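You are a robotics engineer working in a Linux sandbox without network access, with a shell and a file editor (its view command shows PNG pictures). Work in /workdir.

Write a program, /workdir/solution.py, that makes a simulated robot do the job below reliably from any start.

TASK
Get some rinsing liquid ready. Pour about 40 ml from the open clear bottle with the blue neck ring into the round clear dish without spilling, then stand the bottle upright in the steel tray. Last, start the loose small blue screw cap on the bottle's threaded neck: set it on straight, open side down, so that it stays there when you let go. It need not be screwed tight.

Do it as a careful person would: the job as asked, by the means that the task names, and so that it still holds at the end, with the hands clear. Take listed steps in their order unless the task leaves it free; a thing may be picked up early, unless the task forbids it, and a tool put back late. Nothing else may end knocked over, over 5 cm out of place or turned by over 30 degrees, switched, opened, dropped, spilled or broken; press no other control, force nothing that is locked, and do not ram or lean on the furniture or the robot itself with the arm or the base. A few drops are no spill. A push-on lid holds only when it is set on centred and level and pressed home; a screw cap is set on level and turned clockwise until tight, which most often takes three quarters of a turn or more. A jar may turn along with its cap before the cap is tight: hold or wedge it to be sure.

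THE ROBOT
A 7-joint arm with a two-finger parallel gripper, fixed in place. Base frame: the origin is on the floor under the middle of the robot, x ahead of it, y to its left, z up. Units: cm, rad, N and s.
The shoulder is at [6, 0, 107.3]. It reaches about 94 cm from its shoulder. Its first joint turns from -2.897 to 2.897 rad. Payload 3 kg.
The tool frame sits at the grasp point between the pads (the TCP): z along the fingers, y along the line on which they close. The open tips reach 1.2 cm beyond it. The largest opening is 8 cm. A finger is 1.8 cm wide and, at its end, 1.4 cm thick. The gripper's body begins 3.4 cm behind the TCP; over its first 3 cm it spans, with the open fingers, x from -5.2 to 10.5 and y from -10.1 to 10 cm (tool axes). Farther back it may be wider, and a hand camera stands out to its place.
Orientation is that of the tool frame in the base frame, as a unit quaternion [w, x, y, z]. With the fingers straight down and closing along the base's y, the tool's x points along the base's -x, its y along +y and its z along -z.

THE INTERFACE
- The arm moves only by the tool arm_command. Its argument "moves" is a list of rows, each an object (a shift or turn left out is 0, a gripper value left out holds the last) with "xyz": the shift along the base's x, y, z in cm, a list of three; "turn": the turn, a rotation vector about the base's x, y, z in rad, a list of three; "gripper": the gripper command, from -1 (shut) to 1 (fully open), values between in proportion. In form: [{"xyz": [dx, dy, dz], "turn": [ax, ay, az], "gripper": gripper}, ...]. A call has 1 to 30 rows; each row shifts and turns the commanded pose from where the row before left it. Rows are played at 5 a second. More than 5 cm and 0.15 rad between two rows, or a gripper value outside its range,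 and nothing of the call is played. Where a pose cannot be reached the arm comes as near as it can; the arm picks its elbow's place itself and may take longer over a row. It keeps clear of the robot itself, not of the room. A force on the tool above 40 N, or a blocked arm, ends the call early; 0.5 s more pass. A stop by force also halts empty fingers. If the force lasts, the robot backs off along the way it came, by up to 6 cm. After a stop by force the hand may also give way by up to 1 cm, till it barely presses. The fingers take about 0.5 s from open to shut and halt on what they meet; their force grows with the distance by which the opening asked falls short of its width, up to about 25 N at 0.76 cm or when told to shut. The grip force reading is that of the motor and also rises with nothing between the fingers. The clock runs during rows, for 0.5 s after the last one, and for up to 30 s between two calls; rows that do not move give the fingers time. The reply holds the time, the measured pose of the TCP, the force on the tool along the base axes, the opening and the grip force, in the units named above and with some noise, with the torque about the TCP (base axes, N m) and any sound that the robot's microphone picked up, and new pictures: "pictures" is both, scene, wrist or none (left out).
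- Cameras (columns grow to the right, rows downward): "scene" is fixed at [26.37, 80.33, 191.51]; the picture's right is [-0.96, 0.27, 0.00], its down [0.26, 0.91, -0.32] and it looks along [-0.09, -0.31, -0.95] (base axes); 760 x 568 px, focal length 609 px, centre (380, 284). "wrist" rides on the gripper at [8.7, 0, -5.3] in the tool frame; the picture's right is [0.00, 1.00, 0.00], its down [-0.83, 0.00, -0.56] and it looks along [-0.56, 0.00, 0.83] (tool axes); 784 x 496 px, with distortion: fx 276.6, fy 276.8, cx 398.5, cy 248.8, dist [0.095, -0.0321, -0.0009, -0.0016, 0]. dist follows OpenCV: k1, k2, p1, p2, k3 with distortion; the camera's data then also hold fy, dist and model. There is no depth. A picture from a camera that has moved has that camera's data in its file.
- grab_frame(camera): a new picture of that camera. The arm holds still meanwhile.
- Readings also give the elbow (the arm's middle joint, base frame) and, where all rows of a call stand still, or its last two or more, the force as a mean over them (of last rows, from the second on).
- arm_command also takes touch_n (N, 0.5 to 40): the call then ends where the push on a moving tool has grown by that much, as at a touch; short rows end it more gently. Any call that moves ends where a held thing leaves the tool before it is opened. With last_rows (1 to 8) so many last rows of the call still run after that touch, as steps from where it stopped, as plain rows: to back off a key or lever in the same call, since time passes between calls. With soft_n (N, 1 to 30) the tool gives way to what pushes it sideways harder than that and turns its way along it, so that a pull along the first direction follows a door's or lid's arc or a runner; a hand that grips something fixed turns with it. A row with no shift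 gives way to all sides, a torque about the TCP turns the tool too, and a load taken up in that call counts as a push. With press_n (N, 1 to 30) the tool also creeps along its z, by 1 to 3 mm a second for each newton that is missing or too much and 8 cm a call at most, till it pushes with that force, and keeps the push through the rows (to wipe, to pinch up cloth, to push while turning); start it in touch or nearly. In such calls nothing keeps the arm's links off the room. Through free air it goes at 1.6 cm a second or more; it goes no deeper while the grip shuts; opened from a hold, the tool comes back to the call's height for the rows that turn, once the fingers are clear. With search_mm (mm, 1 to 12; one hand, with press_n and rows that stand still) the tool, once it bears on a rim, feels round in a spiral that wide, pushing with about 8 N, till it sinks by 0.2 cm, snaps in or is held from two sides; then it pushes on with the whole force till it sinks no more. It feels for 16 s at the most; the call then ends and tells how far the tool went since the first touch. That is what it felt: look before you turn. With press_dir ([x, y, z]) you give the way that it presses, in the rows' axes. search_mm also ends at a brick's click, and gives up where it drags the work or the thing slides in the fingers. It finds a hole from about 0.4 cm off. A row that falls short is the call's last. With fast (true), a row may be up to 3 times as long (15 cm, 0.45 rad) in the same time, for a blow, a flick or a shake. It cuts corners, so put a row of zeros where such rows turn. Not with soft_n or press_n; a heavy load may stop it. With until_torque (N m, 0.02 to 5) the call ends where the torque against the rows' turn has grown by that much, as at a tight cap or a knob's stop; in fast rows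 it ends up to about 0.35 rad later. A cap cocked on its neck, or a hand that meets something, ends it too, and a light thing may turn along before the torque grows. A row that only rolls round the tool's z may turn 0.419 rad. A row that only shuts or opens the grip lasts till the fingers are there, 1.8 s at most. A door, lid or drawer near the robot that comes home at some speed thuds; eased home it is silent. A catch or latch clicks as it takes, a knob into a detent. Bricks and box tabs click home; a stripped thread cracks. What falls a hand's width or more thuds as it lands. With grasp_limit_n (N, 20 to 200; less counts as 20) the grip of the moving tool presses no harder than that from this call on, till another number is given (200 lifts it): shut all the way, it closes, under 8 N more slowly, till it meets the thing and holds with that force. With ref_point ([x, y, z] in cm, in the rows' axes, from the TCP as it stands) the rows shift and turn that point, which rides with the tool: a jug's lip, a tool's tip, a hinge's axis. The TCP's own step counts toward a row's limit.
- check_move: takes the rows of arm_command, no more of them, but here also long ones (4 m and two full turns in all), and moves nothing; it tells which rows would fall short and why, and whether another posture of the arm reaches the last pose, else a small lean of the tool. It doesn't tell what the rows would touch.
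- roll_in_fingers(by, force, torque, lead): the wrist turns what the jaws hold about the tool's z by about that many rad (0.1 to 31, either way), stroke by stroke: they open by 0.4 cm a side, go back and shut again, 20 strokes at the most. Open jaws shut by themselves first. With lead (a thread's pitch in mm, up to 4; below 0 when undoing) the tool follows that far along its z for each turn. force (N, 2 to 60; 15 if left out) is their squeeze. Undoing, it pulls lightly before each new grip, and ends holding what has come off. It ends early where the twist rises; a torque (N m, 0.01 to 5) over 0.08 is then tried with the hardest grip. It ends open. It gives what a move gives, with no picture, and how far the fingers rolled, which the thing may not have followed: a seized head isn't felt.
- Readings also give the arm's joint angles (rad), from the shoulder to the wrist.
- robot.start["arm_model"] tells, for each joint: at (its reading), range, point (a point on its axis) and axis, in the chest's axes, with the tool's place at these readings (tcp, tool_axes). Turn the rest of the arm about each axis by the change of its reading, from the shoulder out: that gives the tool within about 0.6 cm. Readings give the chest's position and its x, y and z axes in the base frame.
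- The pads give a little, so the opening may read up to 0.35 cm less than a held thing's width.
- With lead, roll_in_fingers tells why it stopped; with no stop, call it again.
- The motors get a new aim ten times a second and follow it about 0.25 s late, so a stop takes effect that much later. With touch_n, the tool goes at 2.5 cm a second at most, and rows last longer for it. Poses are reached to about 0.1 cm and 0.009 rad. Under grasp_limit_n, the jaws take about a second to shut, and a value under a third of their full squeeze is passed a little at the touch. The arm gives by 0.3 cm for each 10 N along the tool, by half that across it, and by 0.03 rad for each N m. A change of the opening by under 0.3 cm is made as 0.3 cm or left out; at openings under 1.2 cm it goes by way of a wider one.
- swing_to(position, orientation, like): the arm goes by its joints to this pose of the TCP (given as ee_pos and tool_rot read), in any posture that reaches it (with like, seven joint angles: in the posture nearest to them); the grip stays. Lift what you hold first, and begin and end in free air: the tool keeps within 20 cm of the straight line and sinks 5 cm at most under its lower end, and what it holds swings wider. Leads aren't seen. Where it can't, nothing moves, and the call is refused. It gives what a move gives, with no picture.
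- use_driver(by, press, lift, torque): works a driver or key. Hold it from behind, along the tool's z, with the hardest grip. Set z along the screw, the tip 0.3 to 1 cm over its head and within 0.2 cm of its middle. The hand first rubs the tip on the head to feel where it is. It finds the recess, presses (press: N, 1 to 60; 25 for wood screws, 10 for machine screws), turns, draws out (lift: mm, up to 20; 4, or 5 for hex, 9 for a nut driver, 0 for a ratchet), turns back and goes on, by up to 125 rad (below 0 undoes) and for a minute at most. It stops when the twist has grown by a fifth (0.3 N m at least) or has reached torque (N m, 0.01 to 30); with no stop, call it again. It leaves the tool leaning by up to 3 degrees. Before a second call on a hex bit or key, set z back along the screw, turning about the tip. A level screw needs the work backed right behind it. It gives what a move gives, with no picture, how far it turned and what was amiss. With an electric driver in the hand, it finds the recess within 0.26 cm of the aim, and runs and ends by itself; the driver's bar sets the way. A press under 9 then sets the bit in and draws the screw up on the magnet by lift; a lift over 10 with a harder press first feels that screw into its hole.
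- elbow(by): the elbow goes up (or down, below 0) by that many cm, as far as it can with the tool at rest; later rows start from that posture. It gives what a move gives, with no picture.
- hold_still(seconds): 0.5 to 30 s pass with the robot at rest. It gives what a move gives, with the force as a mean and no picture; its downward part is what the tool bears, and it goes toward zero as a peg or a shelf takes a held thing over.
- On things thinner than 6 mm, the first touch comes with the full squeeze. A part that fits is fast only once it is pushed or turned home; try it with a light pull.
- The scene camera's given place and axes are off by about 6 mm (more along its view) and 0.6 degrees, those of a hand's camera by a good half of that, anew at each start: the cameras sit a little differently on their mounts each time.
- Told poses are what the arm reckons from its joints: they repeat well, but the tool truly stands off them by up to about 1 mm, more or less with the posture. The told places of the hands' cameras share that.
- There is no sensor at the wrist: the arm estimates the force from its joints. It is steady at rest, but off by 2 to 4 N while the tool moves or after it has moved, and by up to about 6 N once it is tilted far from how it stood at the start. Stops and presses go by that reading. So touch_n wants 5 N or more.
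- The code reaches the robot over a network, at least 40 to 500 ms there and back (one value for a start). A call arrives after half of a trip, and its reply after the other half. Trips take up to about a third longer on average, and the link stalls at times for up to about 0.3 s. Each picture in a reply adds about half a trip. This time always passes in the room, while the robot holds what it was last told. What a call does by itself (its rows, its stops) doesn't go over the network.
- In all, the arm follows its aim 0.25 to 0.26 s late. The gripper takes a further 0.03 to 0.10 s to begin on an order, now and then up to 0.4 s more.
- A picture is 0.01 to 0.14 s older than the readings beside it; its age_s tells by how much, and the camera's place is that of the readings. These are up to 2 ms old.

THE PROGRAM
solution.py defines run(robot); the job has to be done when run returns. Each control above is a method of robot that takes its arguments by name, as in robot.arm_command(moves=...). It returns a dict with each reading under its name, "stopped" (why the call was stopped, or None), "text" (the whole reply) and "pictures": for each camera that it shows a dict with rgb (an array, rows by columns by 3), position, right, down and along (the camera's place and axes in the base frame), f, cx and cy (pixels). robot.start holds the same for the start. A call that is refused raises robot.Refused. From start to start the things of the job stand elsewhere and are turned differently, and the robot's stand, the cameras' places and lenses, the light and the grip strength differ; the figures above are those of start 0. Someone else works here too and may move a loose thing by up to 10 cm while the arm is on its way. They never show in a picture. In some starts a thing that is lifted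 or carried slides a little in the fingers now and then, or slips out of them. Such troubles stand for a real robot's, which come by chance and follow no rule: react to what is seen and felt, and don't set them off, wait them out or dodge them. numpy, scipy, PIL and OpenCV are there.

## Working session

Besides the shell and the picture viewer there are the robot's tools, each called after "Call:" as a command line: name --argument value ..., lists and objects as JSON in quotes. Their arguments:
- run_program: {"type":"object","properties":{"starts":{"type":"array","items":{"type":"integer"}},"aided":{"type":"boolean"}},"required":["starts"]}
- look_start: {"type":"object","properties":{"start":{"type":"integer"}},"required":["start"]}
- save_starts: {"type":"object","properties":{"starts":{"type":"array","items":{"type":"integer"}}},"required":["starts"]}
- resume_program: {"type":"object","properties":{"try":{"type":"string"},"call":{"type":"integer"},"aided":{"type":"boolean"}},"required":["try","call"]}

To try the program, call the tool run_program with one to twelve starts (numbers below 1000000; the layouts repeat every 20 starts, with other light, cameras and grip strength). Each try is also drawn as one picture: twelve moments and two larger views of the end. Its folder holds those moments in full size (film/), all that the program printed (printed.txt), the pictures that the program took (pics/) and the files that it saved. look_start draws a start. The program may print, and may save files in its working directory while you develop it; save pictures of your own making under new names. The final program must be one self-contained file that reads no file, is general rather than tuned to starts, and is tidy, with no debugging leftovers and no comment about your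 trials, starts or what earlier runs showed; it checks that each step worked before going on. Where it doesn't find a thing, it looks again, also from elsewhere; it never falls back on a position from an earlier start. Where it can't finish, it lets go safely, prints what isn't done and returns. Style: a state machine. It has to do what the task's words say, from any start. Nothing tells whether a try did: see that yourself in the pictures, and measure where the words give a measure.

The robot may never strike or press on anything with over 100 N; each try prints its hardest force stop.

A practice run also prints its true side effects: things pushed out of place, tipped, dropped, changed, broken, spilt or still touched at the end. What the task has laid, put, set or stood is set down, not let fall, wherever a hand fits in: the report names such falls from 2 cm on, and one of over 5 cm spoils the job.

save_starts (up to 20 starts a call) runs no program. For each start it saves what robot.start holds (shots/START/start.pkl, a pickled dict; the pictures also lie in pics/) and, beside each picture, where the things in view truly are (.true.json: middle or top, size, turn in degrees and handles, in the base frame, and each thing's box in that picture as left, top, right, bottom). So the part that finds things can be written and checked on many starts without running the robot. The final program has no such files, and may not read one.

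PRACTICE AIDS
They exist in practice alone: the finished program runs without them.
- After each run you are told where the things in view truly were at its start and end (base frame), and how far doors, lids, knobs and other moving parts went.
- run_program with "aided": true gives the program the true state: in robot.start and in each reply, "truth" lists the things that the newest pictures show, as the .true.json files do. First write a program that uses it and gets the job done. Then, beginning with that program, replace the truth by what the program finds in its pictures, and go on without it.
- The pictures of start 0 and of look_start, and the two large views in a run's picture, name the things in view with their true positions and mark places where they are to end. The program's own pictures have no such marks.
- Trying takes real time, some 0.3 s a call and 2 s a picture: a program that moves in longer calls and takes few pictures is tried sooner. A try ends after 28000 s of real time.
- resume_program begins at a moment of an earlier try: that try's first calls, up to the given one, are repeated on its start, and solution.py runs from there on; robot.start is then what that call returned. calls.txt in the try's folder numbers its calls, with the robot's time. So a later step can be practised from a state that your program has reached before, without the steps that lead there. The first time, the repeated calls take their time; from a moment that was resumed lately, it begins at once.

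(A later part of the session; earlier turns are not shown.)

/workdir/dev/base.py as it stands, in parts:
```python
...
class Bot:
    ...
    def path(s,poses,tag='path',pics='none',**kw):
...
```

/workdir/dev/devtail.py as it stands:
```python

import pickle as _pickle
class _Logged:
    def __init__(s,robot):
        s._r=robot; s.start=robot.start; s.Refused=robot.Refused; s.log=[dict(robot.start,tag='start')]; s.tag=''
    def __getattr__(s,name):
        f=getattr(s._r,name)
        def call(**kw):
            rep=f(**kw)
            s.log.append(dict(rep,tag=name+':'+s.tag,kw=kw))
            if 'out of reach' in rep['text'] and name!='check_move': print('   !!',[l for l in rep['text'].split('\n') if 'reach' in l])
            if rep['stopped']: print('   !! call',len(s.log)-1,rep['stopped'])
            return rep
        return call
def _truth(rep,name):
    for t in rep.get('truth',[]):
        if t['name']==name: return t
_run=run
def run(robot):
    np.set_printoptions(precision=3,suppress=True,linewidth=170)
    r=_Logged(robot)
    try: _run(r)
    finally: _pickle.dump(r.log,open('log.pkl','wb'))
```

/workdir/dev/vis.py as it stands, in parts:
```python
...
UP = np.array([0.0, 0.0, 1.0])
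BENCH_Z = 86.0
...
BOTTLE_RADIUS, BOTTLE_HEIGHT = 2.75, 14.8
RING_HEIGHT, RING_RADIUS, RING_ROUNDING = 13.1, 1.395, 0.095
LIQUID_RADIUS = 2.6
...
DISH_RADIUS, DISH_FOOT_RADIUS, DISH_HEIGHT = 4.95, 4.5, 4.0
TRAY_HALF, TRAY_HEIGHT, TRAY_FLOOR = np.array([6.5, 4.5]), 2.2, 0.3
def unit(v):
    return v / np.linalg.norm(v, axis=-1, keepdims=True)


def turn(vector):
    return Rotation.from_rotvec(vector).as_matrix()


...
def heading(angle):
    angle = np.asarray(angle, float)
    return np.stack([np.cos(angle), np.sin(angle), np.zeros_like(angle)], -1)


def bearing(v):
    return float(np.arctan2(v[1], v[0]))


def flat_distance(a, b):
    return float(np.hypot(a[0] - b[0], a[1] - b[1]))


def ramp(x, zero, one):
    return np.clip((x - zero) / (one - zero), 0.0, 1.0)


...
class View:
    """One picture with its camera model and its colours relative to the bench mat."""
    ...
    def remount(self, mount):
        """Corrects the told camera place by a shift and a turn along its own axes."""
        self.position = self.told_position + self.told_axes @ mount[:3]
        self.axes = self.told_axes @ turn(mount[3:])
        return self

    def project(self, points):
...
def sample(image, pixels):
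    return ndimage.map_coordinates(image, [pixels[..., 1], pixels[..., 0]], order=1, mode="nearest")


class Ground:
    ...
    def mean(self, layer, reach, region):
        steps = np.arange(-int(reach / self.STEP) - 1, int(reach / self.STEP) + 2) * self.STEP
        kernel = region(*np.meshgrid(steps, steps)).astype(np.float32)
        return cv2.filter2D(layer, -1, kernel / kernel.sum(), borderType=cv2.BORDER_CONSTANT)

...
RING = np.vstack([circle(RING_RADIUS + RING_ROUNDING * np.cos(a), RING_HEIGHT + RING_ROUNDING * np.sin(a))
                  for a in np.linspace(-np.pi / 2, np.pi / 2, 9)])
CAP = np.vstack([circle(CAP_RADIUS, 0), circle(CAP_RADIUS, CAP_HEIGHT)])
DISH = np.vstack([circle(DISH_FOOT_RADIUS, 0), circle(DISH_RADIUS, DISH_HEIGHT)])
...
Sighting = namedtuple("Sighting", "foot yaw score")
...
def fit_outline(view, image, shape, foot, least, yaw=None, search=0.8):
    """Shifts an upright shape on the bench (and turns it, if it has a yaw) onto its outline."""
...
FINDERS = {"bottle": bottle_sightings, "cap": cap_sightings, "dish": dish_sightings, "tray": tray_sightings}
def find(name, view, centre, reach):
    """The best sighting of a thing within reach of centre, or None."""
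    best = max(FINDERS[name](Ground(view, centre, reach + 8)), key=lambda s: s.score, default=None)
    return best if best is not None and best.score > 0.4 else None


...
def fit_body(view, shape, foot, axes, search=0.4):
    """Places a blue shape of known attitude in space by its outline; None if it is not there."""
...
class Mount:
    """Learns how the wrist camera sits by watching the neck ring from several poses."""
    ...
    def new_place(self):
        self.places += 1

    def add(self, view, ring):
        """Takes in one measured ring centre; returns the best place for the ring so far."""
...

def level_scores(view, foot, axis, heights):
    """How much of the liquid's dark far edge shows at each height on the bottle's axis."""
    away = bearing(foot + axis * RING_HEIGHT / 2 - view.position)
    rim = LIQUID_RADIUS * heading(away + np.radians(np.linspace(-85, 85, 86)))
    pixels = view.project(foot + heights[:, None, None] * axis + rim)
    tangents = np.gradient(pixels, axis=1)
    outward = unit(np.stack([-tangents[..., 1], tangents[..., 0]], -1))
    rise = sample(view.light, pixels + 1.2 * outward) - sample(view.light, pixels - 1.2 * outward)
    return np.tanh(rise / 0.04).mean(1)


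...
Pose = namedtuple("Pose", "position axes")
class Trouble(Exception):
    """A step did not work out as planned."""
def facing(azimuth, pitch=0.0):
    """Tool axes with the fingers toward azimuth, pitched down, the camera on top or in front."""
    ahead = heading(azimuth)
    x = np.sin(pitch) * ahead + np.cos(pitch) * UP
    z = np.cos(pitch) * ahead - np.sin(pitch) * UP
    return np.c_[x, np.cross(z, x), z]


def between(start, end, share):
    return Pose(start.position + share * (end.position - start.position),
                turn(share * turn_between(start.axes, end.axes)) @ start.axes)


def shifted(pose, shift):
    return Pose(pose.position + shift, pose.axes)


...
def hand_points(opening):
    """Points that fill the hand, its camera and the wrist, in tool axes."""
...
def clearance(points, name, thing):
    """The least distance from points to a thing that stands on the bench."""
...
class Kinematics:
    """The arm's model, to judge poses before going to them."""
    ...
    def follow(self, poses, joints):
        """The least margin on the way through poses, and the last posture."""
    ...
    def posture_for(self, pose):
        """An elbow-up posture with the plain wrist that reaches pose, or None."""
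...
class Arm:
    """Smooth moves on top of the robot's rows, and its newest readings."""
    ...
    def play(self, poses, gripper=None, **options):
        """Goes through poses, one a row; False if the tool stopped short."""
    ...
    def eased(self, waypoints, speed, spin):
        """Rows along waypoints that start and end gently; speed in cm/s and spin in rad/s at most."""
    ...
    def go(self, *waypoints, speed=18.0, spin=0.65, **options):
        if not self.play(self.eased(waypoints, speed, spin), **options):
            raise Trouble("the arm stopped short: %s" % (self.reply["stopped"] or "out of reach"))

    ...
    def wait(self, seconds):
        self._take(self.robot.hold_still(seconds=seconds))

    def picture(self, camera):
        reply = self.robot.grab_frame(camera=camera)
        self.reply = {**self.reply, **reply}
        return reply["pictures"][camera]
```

```bash
cd /workdir/dev; python3 - <<'EOF'
s=open('p3_measure.py').read()
i=s.index('def level_scores')
s=s[:i]+'''def liquid_level(view, foot, axis, low=2.0, high=9.6):
    """The height of the liquid on the bottle's axis, by its dark far edge, and how clear that is."""
    heights = np.arange(low, high, 0.02)
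    away = bearing(foot + axis * RING_HEIGHT / 2 - view.position)
    angles = np.radians(np.linspace(-80, 80, 65))
    pixels = view.project(foot + heights[:, None, None] * axis + LIQUID_RADIUS * heading(away + angles))
    tangents = np.gradient(pixels, axis=1)
    outward = unit(np.stack([-tangents[..., 1], tangents[..., 0]], -1))
    rise = sample(view.light, pixels + 1.2 * outward) - sample(view.light, pixels - 1.2 * outward)
    evidence = np.tanh(rise / 0.04)
    rows, columns = np.indices(evidence.shape)
    slants = np.linspace(-1, 1, 21) * 0.5 / 0.02
    scores = np.array([ndimage.map_coordinates(evidence, [rows + slant * np.sin(angles), columns], order=1).mean(1)
                       for slant in slants]).max(0)
    return float(heights[scores.argmax()]), float(scores.max())


'''
open('p3_measure.py','w').write(s)
EOF
cat > p5_job.py <<'EOF'
# ---------------------------------------------------------------- the job

WANTED_ML, SHORT_BY_ML = 40.0, 2.5
ML_PER_CM = np.pi * LIQUID_RADIUS ** 2
# Tilted by POUR_TILT, the bottle drains to POUR_LEVEL; each further rad lowers that by LEVEL_PER_RAD.
POUR_TILT, POUR_LEVEL, LEVEL_PER_RAD = np.radians(82.0), 7.3, 24.0
DRAIN_SECONDS = 6.0
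PEEK_TILT = np.radians(60.0)

GRIP_HEIGHT, CARRY_HEIGHT, SWING_HEIGHT = 8.5, 5.0, 30.0
CAP_GRIP_HEIGHT, CAP_OPENING = 1.5, 4.8
OPEN = 8.0
REACH, MOVED_BY = 92.0, 12.0

BOTTLE_PROFILE = np.array([[2.75, 0, 0], [2.75, 0, 5.0], [2.75, 0, 7.5], [2.75, 0, 9.8],
                           [2.1, 0, 11.4], [1.5, 0, RING_HEIGHT], [1.2, 0, BOTTLE_HEIGHT]])


def holding(held, foot, azimuth, tilt=0.0):
    """The tool pose that puts a thing's foot at foot, tipped toward azimuth; held is its pose in the tool."""
    axes = turn(UP * azimuth) @ turn([0.0, tilt, 0.0]) @ held.axes.T
    return Pose(foot - axes @ held.position, axes)


def plain_hold(height, pitch):
    """The pose in the tool of a thing gripped squarely at height, the fingers pitched down."""
    axes = facing(0.0, pitch).T
    return Pose(axes @ (-height * UP), axes)


def pouring(held, dish, azimuth, tilt):
    """The tool pose with the bottle's lip over the dish and its body just clear of the rim."""
    profile = BOTTLE_PROFILE @ (turn(UP * azimuth) @ turn([0.0, tilt, 0.0])).T
    back = 1.0 + 8.0 * ramp(tilt, PEEK_TILT, 0.0)
    foot = dish - back * heading(azimuth) - profile[-1]
    foot[2] = dish[2] + DISH_HEIGHT + 1.2 - profile[:, 2].min()
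    return holding(held, foot, azimuth, tilt)


class Job:
    """The state machine: each state does one step, checks it and names the next state."""

    VISITS = 8

    def __init__(self, robot):
        self.robot = robot
        self.arm = Arm(robot)
        self.model = Kinematics(robot.start)
        self.mount = Mount()
        self.things = {}
        self.in_scene = {}
        self.bench = np.r_[self.model.shoulder[:2], BENCH_Z]
        self.side = -1.0
        self.azimuth = 0.0
        self.held = None
        self.carrying = None
        self.full_level = self.level = None
        self.tilt_bias = 0.0
        self.done = {"pour 40 ml into the dish": False, "stand the bottle in the tray": False,
                     "start the cap on the neck": False}

    def run(self):
        state, visits = self.survey, {}
        while state is not None:
            name = state.__name__
            visits[name] = visits.get(name, 0) + 1
            if visits[name] > self.VISITS:
                print("giving up:", name, "keeps failing")
                break
            print("%.0f s: %s" % (self.arm.reply["time_s"], name))
            self.robot.tag = name  #DEV
            try:
                state = state()
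            except (Trouble, self.robot.Refused) as trouble:
                print("  trouble:", trouble)
                state = self.recover
        for step, done in self.done.items():
            print(("done: " if done else "NOT done: ") + step)

    # ------------------------------------------------------------ looking

    def wrist_view(self):
        return View(self.arm.picture("wrist"), self.mount.correction)

    def refine(self, view, *names):
        """Updates the things that a wrist picture shows well; returns their names."""
        seen = []
        for name in names:
            known = self.things[name].foot
            sighting = find(name, view, np.r_[known[:2], self.bench[2]], MOVED_BY)
            if sighting and sighting.score > 0.55 and np.linalg.norm(sighting.foot - view.position) < 60:
                self.things[name] = sighting
                seen.append(name)
                dev_compare(self, name, sighting)  #DEV
        return seen

    def seen_from_above(self, name):
        """Follows a thing by the scene camera, which shows well how far it has moved."""
        known, before = self.things[name], self.in_scene.get(name)
        if before is None:
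            return False
        now = find(name, View(self.arm.picture("scene")), before.foot, MOVED_BY)
        if now is None or now.score < 0.7 * before.score:
            return False
        return flat_distance(now.foot, before.foot) < 0.4

    def sight_ring(self, view=None):
        """Measures where the standing bottle is; False if it has gone from where it stood."""
        view = view or self.wrist_view()
        known = self.things["bottle"].foot
        foot = fit_body(view, RING, known, np.eye(3))
        if foot is None or flat_distance(foot, known) > 1.5:
            sighting = find("bottle", view, known, MOVED_BY)
            if sighting is None:
                raise Trouble("the bottle is not in view")
            foot = fit_body(view, RING, sighting.foot, np.eye(3))
            if foot is None or flat_distance(foot, known) > 1.5:
                self.things["bottle"] = sighting
                self.mount.new_place()
                return False
        foot = self.mount.add(view, foot + RING_HEIGHT * UP) - RING_HEIGHT * UP
        view.remount(self.mount.correction)
        self.things["bottle"] = Sighting(foot, None, 1.0)
        dev_compare(self, "bottle", self.things["bottle"])  #DEV
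        return True

    def check_bottle_hold(self):
        """Measures how the bottle sits in the fingers, about whose pads it may have turned."""
        view, tool = self.wrist_view(), self.arm.pose
        axes = tool.axes @ self.held.axes
        foot = fit_body(view, RING, tool.position + tool.axes @ self.held.position, axes, search=0.8)
        if foot is None or not 5.0 < self.arm.opening < 5.9:
            raise Trouble("the bottle is not in the fingers as it was")
        ring = (foot + RING_HEIGHT * axes[:, 2] - tool.position) @ tool.axes
        axis = unit(ring - self.pinch)
        lean = np.cross([1.0, 0.0, 0.0], axis)
        self.held = Pose(ring - RING_HEIGHT * axis, turn(lean) @ facing(0.0).T)
        print("    ring in hand", ring, "lean", np.degrees(lean), self.arm.opening)  #DEV
        return view

    def read_level(self):
        view, tool = self.check_bottle_hold(), self.arm.pose
        level, clearness = liquid_level(view, tool.position + tool.axes @ self.held.position,
                                        tool.axes @ self.held.axes[:, 2])
        print("    level", level, clearness)  #DEV
        return level

    # ------------------------------------------------------------ planning

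    def outward(self, point):
        return bearing(point - self.model.shoulder)

    def room(self, poses, opening, *names):
        """The least gap between the hand at poses and the named things."""
        points = np.vstack([pose.position + hand_points(opening) @ pose.axes.T for pose in poses])
        return min(clearance(points, name, self.things[name]) for name in names)

    def ease(self, poses):
        """The arm's least margin along poses."""
        joints = self.model.posture_for(poses[0])
        return -np.inf if joints is None else self.model.follow(poses, joints)[0]

    def best_azimuth(self, point, side, poses_for, *obstacles):
        """Of the ways to face point from one side, the one with most margin and room: (merit, azimuth)."""
        choices = []
        for aside in np.radians(np.arange(15, 101, 7)):
            azimuth = self.outward(point) + side * aside
            poses = poses_for(azimuth)
            merit = min(self.ease(poses), 0.5)
            if obstacles:
                merit = min(merit, (self.room(poses, OPEN, *obstacles) - 0.4) / 2)
            choices.append((merit - 0.05 * abs(aside - 0.95), azimuth))
        return max(choices)

    def entry(self, held, foot, azimuth):
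        """The hand's way in to a standing bottle, from behind and above."""
        grip = holding(held, foot, azimuth)
        return [shifted(grip, up * UP - back * heading(azimuth))
                for back, up in ((9.0, 5.0), (4.5, 1.0), (0.0, 0.0))]

    def plan_grasp(self, side):
        foot, held = self.things["bottle"].foot, plain_hold(GRIP_HEIGHT, 0.0)
        return self.best_azimuth(foot, side, lambda a: self.entry(held, foot, a), "dish", "tray")

    def plan_pour(self, side, held):
        dish = self.things["dish"].foot
        tilts = np.radians([0, 20, 40, 60, 75, 90])
        return self.best_azimuth(dish, side, lambda a: [pouring(held, dish, a, t) for t in tilts])

    def plan_stand(self, side, held):
        foot = self.place_in_tray()
        return self.best_azimuth(foot, side, lambda a: self.entry(held, foot, a), "dish", "tray")

    def place_in_tray(self):
        """The tray's middle, or a little along it if that leaves the hand more room at the cap."""
        tray, cap = self.things["tray"], self.things["cap"]
        places = [tray.foot + along * heading(tray.yaw) + TRAY_FLOOR * UP for along in (0, -0.8, 0.8, -1.6, 1.6)]
        return max(places, key=lambda place: min(flat_distance(place, cap.foot), 11.0))

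    # ------------------------------------------------------------ moving

    def rise(self, height):
        lift = self.bench[2] + height - self.arm.aim.position[2]
        if lift > 0.1:
            self.arm.go(shifted(self.arm.aim, lift * UP))

    def swing(self, pose):
        joints = self.model.posture_for(pose)
        if joints is None:
            raise Trouble("a pose is out of reach")
        self.arm.swing(pose, joints)

    def carry(self, target, azimuth):
        """Takes the upright bottle to a tool pose, turning the hand through the way between."""
        self.arm.go(target, speed=14.0, spin=0.5)
        self.azimuth = azimuth

    def lower(self, target, force=6.0):
        """Sinks toward target; True if it met something on the way."""
        for _ in range(4):
            before = self.arm.pose.position
            if self.arm.play(self.arm.eased([target], 2.0, 0.3), touch_n=force):
                return False
            print("    touch", self.arm.reply["stopped"], self.arm.pose.position - target.position, self.arm.reply["ft_force"])  #DEV
            if np.linalg.norm(self.arm.pose.position - before) < 0.3:
                break
        return True

    # ------------------------------------------------------------ states

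    def survey(self):
        scene = View(self.arm.picture("scene"))
        for name in FINDERS:
            sighting = find(name, scene, self.bench, REACH)
            if sighting:
                self.things[name] = self.in_scene[name] = sighting
        if len(self.things) < len(FINDERS):
            raise Trouble("not all things are in view")
        return self.view_bottle

    def view_bottle(self):
        """Looks at the bottle from above, from two directions, which also calibrates the camera."""
        held = plain_hold(GRIP_HEIGHT, 0.0)
        merits = {side: min(self.plan_grasp(side)[0], self.plan_pour(side, held)[0], self.plan_stand(side, held)[0])
                  for side in (-1.0, 1.0)}
        print("    merits", merits)  #DEV
        self.side = max(merits, key=lambda side: merits[side] - 0.1 * side)

        def above(azimuth, height, back):
            return Pose(self.things["bottle"].foot + height * UP - back * heading(azimuth), facing(azimuth, 0.95))

        outward = self.outward(self.things["bottle"].foot)
        azimuths = [a for a in outward + self.side * np.radians(np.arange(10, 111, 10))
                    if self.ease([above(a, SWING_HEIGHT, 7.0), above(a, 18.0, 2.0)]) > 0.25]
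        if not azimuths:
            raise Trouble("the bottle is out of reach")
        self.rise(SWING_HEIGHT)
        self.swing(above(azimuths[-1], SWING_HEIGHT, 7.0))
        view = self.wrist_view()
        if not self.refine(view, "bottle"):
            raise Trouble("the bottle is not in view")
        self.mount.new_place()
        self.sight_ring(view)
        views = [view]
        for azimuth in (azimuths[-1], azimuths[0]):
            self.arm.go(above(azimuth, 18.0, 2.0))
            views.append(self.wrist_view())
            if not self.sight_ring(views[-1]):
                return self.view_bottle
        self.views = views
        return self.grasp_bottle

    def grasp_bottle(self):
        held = plain_hold(GRIP_HEIGHT, 0.0)
        merit, self.azimuth = self.plan_grasp(self.side)
        if merit < 0:
            raise Trouble("there is no room to take the bottle")
        for stage in range(3):
            pose = self.entry(held, self.things["bottle"].foot, self.azimuth)[stage]
            if stage == 0:
                self.arm.go(shifted(pose, 7.0 * UP), pose)
            else:
                self.arm.go(pose, speed=9.0)
            view = self.wrist_view()
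            if not self.sight_ring(view):
                return self.back_off
            print("    standing level", liquid_level(view, self.things["bottle"].foot, UP))  #DEV
            if stage == 0:
                self.views.append(view)
        foot, tool = self.things["bottle"].foot, self.arm.pose
        self.bench[2] = foot[2]
        for view in self.views:
            self.refine(view.remount(self.mount.correction), "dish", "tray", "cap")
        self.arm.go(shifted(self.arm.aim, foot + GRIP_HEIGHT * UP - tool.position))
        self.arm.grip(0.0, grasp_limit_n=40)
        tool = self.arm.pose
        self.carrying = "bottle"
        self.held = Pose((foot - tool.position) @ tool.axes, held.axes)
        self.pinch = np.array([0.0, 0.0, ((foot + GRIP_HEIGHT * UP - tool.position) @ tool.axes)[2]])
        self.read_level()
        self.arm.go(shifted(self.arm.aim, CARRY_HEIGHT * UP), speed=8.0)
        self.check_bottle_hold()
        return self.go_to_dish

    def back_off(self):
        self.arm.go(shifted(self.arm.aim, 12.0 * UP - 4.0 * heading(self.azimuth)))
        return self.view_bottle

    def go_to_dish(self):
        merit, azimuth = self.plan_pour(self.side, self.held)
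        print("    merit", merit, np.degrees(azimuth - self.outward(self.things["dish"].foot)))  #DEV
        if merit < 0:
            raise Trouble("the dish is out of reach")
        self.carry(pouring(self.held, self.things["dish"].foot, azimuth, 0.0), azimuth)
        self.arm.wait(1.0)
        self.level = self.read_level()
        if self.full_level is None:
            self.full_level = self.level
        return self.pour

    def tip(self, start, end, spin):
        tilts = np.linspace(start, end, int(abs(end - start) / 0.15) + 2)[1:]
        self.arm.go(*(pouring(self.held, self.things["dish"].foot, self.azimuth, t) for t in tilts),
                    speed=12.0, spin=spin)

    def bottle_tilt(self):
        return float(np.arccos((self.arm.pose.axes @ self.held.axes)[2, 2]))

    def pour(self):
        """One dose: tips the bottle till it drains to a set level, rights it and reads the level."""
        missing = WANTED_ML - (self.full_level - self.level) * ML_PER_CM
        print("  %.1f ml poured so far" % (WANTED_ML - missing))
        if missing < SHORT_BY_ML:
            self.done["pour 40 ml into the dish"] = True
            return self.go_to_tray
        dose = missing if missing < 20 else missing - 10
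        aim = self.level - dose / ML_PER_CM
        tilt = POUR_TILT + (POUR_LEVEL - aim) / LEVEL_PER_RAD + self.tilt_bias

        self.tip(0.0, PEEK_TILT, 0.6)
        before = self.things["dish"].foot
        view = self.check_bottle_hold()
        dish = fit_outline(view, np.minimum(view.grey, 0.6), DISH, before, 0.02, search=1.0)
        dev_compare(self, "dish", dish)  #DEV
        if dish.score < 0.45:
            self.refine(view, "dish")
            self.tip(PEEK_TILT, 0.0, 0.6)
            return self.go_to_dish
        self.things["dish"] = dish
        self.tip(PEEK_TILT, tilt - 0.02, 0.35)
        self.tip(tilt - 0.02, 2 * tilt - 0.02 - self.bottle_tilt(), 0.35)
        self.arm.wait(DRAIN_SECONDS)
        reached = self.bottle_tilt()
        self.check_bottle_hold()  #DEV
        self.tip(tilt, 0.0, 0.6)
        self.arm.wait(1.0)
        before, self.level = self.level, self.read_level()
        print("    DOSE tilt %.2f reached %.2f from %.2f aim %.2f got %.2f" % (np.degrees(tilt), np.degrees(reached), before, aim, self.level))  #DEV
        self.tilt_bias = reached - POUR_TILT - (POUR_LEVEL - self.level) / LEVEL_PER_RAD
        return self.pour

    def go_to_tray(self):
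        print("    tray still there", self.seen_from_above("tray"))  #DEV
        merit, azimuth = self.plan_stand(self.side, self.held)
        if merit < 0:
            raise Trouble("there is no room at the tray")
        self.carry(holding(self.held, self.place_in_tray() + (CARRY_HEIGHT - TRAY_FLOOR) * UP, azimuth), azimuth)
        return self.stand_bottle

    def stand_bottle(self):
        self.read_level()
        place = self.place_in_tray()
        self.arm.go(holding(self.held, place + 2.8 * UP, self.azimuth), speed=8.0)
        touched = self.lower(holding(self.held, place - 0.5 * UP, self.azimuth))
        tool = self.arm.pose
        foot = tool.position + tool.axes @ self.held.position
        print("    set down", touched, foot - place)  #DEV
        if not touched or foot[2] - place[2] > 0.6:
            raise Trouble("the bottle does not stand on the tray's floor")
        self.arm.grip(OPEN)
        self.carrying = None
        self.things["bottle"] = Sighting(np.r_[foot[:2], place[2]], None, 1.0)
        self.mount.new_place()
        out = self.entry(plain_hold(GRIP_HEIGHT, 0.0), self.things["bottle"].foot, self.azimuth)
        self.arm.go(out[1], speed=9.0)
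        view = self.wrist_view()
        self.sight_ring(view)
        print("    standing level", liquid_level(view, self.things["bottle"].foot, UP))  #DEV
        self.arm.go(out[0])
        view = self.wrist_view()
        self.sight_ring(view)
        print("    standing level", liquid_level(view, self.things["bottle"].foot, UP))  #DEV
        self.refine(view, "tray")
        self.done["stand the bottle in the tray"] = True
        return self.view_cap

    def plan_cap(self):
        """The azimuth and pitch at which the hand takes the cap with most room."""
        cap, choices = self.things["cap"].foot, []
        for pitch in np.radians([90, 105, 75, 120]):
            held = plain_hold(CAP_GRIP_HEIGHT, pitch)
            for aside in np.radians(np.arange(-285, 16, 15)):
                azimuth = self.outward(cap) + aside
                poses = [holding(held, cap + up * UP, azimuth) for up in (0.0, 3.0, 7.0, 11.0)]
                room = self.room(poses, CAP_OPENING, "bottle", "dish", "tray")
                if room > 0.2:
                    merit = min(self.ease([poses[0], holding(held, cap + 24.0 * UP, azimuth)]), room / 4, 0.5)
                    choices.append((merit - 0.02 * abs(aside + 1.3) - 0.5 * abs(pitch - np.pi / 2), azimuth, pitch))
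            if choices and max(choices)[0] > 0.2:
                break
        if not choices or max(choices)[0] < -0.3:
            raise Trouble("there is no room to take the cap")
        print("    cap plan", max(choices))  #DEV
        return max(choices)[1:]

    def view_cap(self):
        self.azimuth, self.pitch = self.plan_cap()
        self.rise(26.0)
        self.swing(holding(plain_hold(CAP_GRIP_HEIGHT, self.pitch), self.things["cap"].foot + 24.0 * UP, self.azimuth))
        before = self.things["cap"].foot
        view = self.wrist_view()
        if "cap" not in self.refine(view, "cap", "tray"):
            raise Trouble("the cap is not in view")
        return self.view_cap if flat_distance(before, self.things["cap"].foot) > 1.0 else self.grasp_cap

    def grasp_cap(self):
        held = plain_hold(CAP_GRIP_HEIGHT, self.pitch)
        foot = self.things["cap"].foot
        for up in (8.0, 2.5, 0.0):
            self.arm.go(holding(held, foot + up * UP, self.azimuth), speed=16.0 if up > 3 else 8.0,
                        gripper=CAP_OPENING / 4 - 1)
            view = self.wrist_view()
            seen = fit_outline(view, view.dye, CAP, foot, 0.008)
            dev_compare(self, "cap", seen)  #DEV
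            print("    free fit", fit_body(view, CAP, seen.foot, np.eye(3)))  #DEV
            if seen.score < 0.4:
                self.rise(26.0)
                return self.view_cap
            if up:
                foot = seen.foot
        self.arm.grip(0.0, grasp_limit_n=20)
        tool = self.arm.pose
        self.carrying = "cap"
        self.held = Pose((foot - tool.position) @ tool.axes * [1, 0, 1], held.axes)
        self.check_cap_hold()
        self.rise(24.0)
        self.check_cap_hold()
        return self.view_neck

    def check_cap_hold(self):
        view, tool = self.wrist_view(), self.arm.pose
        foot = fit_body(view, CAP, tool.position + tool.axes @ self.held.position, tool.axes @ self.held.axes)
        print("    cap in hand", self.held.position, foot if foot is None else (foot - tool.position) @ tool.axes, self.arm.opening, self.arm.reply["gripper_force"])  #DEV

    def view_neck(self):
        def over(azimuth, gap):
            return holding(self.held, self.things["bottle"].foot + (BOTTLE_HEIGHT + gap) * UP, azimuth)

        outward = self.outward(self.things["bottle"].foot)
        starts = sorted(outward + np.radians(np.arange(-270, -84, 15)),
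                        key=lambda a: abs((a - self.azimuth + np.pi) % (2 * np.pi) - np.pi))
        start = next((a for a in starts if self.ease([over(a, 8.0)] + [over(a + d, 1.0) for d in (0, 0.7, 1.4)]) > 0.2), None)
        if start is None:
            raise Trouble("the bottle's neck is out of reach")
        self.swing(over(start, 8.0))
        self.mount.new_place()
        if not self.sight_ring():
            return self.view_neck
        for azimuth in (start, start + 0.7, start + 1.4):
            self.arm.go(over(azimuth, 1.0))
            if not self.sight_ring():
                self.rise(24.0)
                return self.view_neck
        self.azimuth = start + 1.4
        return self.set_cap

    def set_cap(self):
        self.check_cap_hold()
        top = self.things["bottle"].foot + BOTTLE_HEIGHT * UP + OFFSET
        target = holding(self.held, top + 0.4 * UP, self.azimuth)
        self.arm.go(target, speed=4.0)
        self.arm.go(shifted(self.arm.aim, target.position - self.arm.pose.position))
        for depth in np.arange(0.2, 1.9, 0.2):
            self.arm.go(shifted(self.arm.aim, -0.2 * UP))
            print("    depth", self.arm.pose.position - target.position + 0.4 * UP, self.arm.reply["ft_force"], self.arm.reply["text"].count("sound"))  #DEV
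            self.wrist_view()
            if self.arm.reply["ft_force"][2] > 7:
                break
        for k in range(3):
            self.arm.go(Pose(self.arm.aim.position, turn(-0.3 * UP) @ self.arm.aim.axes))
            print("    turn", self.arm.pose.position - target.position + 0.4 * UP, self.arm.reply["ft_force"], self.arm.reply["wrist_torque"])  #DEV
        self.wrist_view()
        self.arm.grip(CAP_OPENING + 1)
        self.wrist_view()
        self.arm.go(shifted(self.arm.aim, 4.0 * UP))
        self.wrist_view()
        self.arm.go(shifted(self.arm.aim, 8.0 * UP))
        self.wrist_view()
        return None

    def recover(self):
        return None


OFFSET = np.zeros(3)


def run(robot):
    Job(robot).run()
EOF
cat >> devtail.py <<'EOF'
_NM={'bottle':'alcohol bottle','cap':'lid','dish':'rinsing dish','tray':'steel parts tray'}
def dev_compare(job,name,s):
    t=_truth(job.arm.reply,_NM[name])
    e='' if t is None else (s.foot-np.r_[np.array(t.get('centre',t.get('top')))[:2],t['foot_top_z'][0] if 'foot_top_z' in t else 86])
    print('    see',name,s.foot,'score %.2f'%s.score,'err',e, job.mount.correction if name=='bottle' else '')
EOF
cat > build.sh <<'EOF'
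#!/bin/bash
cd /workdir/dev
cat p1_head.py p2_vision.py p3_measure.py p4_arm.py > vis.py
if [ "$1" = final ]; then cat vis.py p5_job.py | grep -v '#DEV$' > ../solution.py
else cat vis.py p5_job.py devtail.py $1 > ../solution.py; fi
python3 -c "import sys; sys.path.insert(0,'..'); import solution"; rm -rf ../__pycache__
EOF
chmod +x build.sh; ./build.sh
```

```text
(no output)
```

Call:
run_program --starts '[13]' --aided true

```text
start 13: the program ran to its end; ended at 141 s after 102 calls; force stops 0; side effects: none; picture: runs/008_start13/film.png
truly, at the start (base frame, cm): alcohol bottle middle [22.5, 60.0, 93.4], turned 178.0 degrees; rinsing dish middle [52.2, 62.0, 88.0], turned -134.0 degrees; steel parts tray top [9.3, 66.8, 86.3], turned -4.0 degrees; lid middle [7.0, 55.0, 86.8], turned 0.0 degrees; steel parts tray middle [9.3, 66.8, 87.1], turned -2.0 degrees
truly, at the end (base frame, cm): alcohol bottle middle [9.4, 66.4, 93.8], turned -171.0 degrees; rinsing dish middle [52.2, 62.0, 88.0], turned -134.0 degrees; steel parts tray top [9.3, 66.8, 86.3], turned -4.0 degrees; lid middle [9.4, 66.4, 101.0], turned -18.0 degrees; steel parts tray middle [9.3, 66.8, 87.1], turned -2.0 degrees; green circuit board middle [5.0, 76.0, 86.7], turned 5.0 degrees; wire splice middle [18.0, 75.5, 86.3], turned -5.0 degrees; marker pen middle [-10.5, 73.5, 86.9], turned 4.0 degrees; blue circuit board middle [5.0, 87.0, 86.7], turned 12.0 degrees; aluminium work block middle [-10.0, 81.0, 87.0], turned 20.0 degrees; red circuit board middle [16.0, 90.0, 86.7], turned -8.0 degrees; precision screwdriver middle [33.5, 82.1, 86.8], turned -104.0 degrees; precision screwdriver middle [-6.7, 88.5, 86.8], turned -66.0 degrees; cell charger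 button middle [7.8, 97.5, 88.2], slid to -0.0 (shut 0.0, open 0.2); insulating tape middle [28.0, 92.0, 86.9], turned 0.0 degrees; cell charger middle [5.0, 101.0, 87.6], turned 0.0 degrees
truly, parts that move: cell charger button slides from 0 (shut) to 2 (open) mm: -0 at the start, -0 to -0 on the way, -0 at the end; cell tester button slides from 0 (shut) to 2 (open) mm: -0 at the start, -0 to -0 on the way, -0 at the end; alcohol spray bottle trigger turns from 0 (shut) to 20 (open) degrees: -0 at the start, -0 to -0 on the way, -0 at the end; hot air gun switch turns from -12 (shut) to 12 (open) degrees: -12 at the start, -12 to -12 on the way, -12 at the end
set down True [-0.031  0.053  0.073]
    see bottle [ 9.448 66.29  86.475] score 1.00 err [ 0.048 -0.21   0.075] [-0.095 -0.222  0.444 -0.003  0.006  0.001]
    standing level (4.980000000000002, 0.5922852754592896)
    see bottle [ 9.437 66.295 86.465] score 1.00 err [ 0.037 -0.205  0.065] [-0.099 -0.216  0.446 -0.003  0.007  0.001]
    standing level (5.3000000000000025, 0.503043532371521)
    see tray [ 9.263 66.615 86.107] score 0.66 err [-0.037 -0.185  0.107] 
88 s: view_cap
    cap plan (np.float64(0.48970796326794896), np.float64(0.768925639891429), np.float64(1.5707963267948966))
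    see cap [ 6.945 54.792 86.107] score 0.75 err [-0.055 -0.208  0.107] 
94 s: grasp_cap
    see cap [ 7.021 54.882 86.107] score 0.94 err [ 0.021 -0.118  0.107] 
    free fit [ 6.798 54.641 85.549]
    see cap [ 7.012 54.935 86.107] score 0.82 err [ 0.012 -0.065  0.107] 
    free fit [ 6.813 54.68  85.759]
    see cap [ 7.093 54.923 86.107] score 0.62 err [ 0.093 -0.077  0.107] 
    free fit [ 6.849 54.69  85.83 ]
    cap in hand [0.031 0.    1.484] [-0.234  0.102  1.72 ] 2.9 17.8
    cap in hand [0.031 0.    1.484] [-0.286  0.094  1.756] 2.9 17.4
107 s: view_neck
    see bottle [ 9.461 66.28  86.493] score 1.00 err [ 0.061 -0.22   0.093] [-0.099 -0.216  0.446 -0.003  0.007  0.001]
    see bottle [ 9.476 66.277 86.497] score 1.00 err [ 0.076 -0.223  0.097] [-0.098 -0.209  0.448 -0.002  0.007  0.001]
    see bottle [ 9.454 66.291 86.476] score 1.00 err [ 0.054 -0.209  0.076] [-0.1   -0.196  0.465 -0.002  0.007  0.001]
    see bottle [ 9.433 66.295 86.455] score 1.00 err [ 0.033 -0.205  0.055] [-0.104 -0.187  0.476 -0.002  0.007  0.001]
116 s: set_cap
    cap in hand [0.031 0.    1.484] [-0.326 -0.016  1.741] 2.9 17.2
    depth [0.024 0.025 0.202] [-0.3, 1.3, -1.1] 0
    depth [0.004 0.015 0.012] [-1.6, 0.2, 1.0] 0
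    depth [-0.006  0.015 -0.208] [-0.1, 1.4, 0.1] 0
    depth [ 0.014  0.015 -0.408] [0.4, 0.6, -0.4] 0
    depth [ 0.024  0.035 -0.578] [-0.4, 1.3, 0.0] 0
    depth [ 0.014  0.025 -0.788] [1.2, 0.2, 0.3] 0
    depth [ 0.004  0.045 -0.928] [0.2, 0.2, 1.4] 0
    depth [ 0.004  0.045 -0.928] [0.3, 0.1, 4.1] 0
    depth [-0.006  0.065 -0.938] [0.3, -0.5, 7.4] 0
    turn [-0.026  0.065 -0.948] [0.7, 0.0, 5.1] [0.16, 0.03, 0.02]
    turn [-0.066  0.055 -0.968] [-0.7, 1.4, 5.2] [0.02, -0.12, -0.03]
    turn [-0.056  0.075 -0.988] [-0.5, -0.4, 6.5] [0.09, 0.01, -0.02]
done: pour 40 ml into the dish
done: stand the bottle in the tray
NOT done: start the cap on the neck
```

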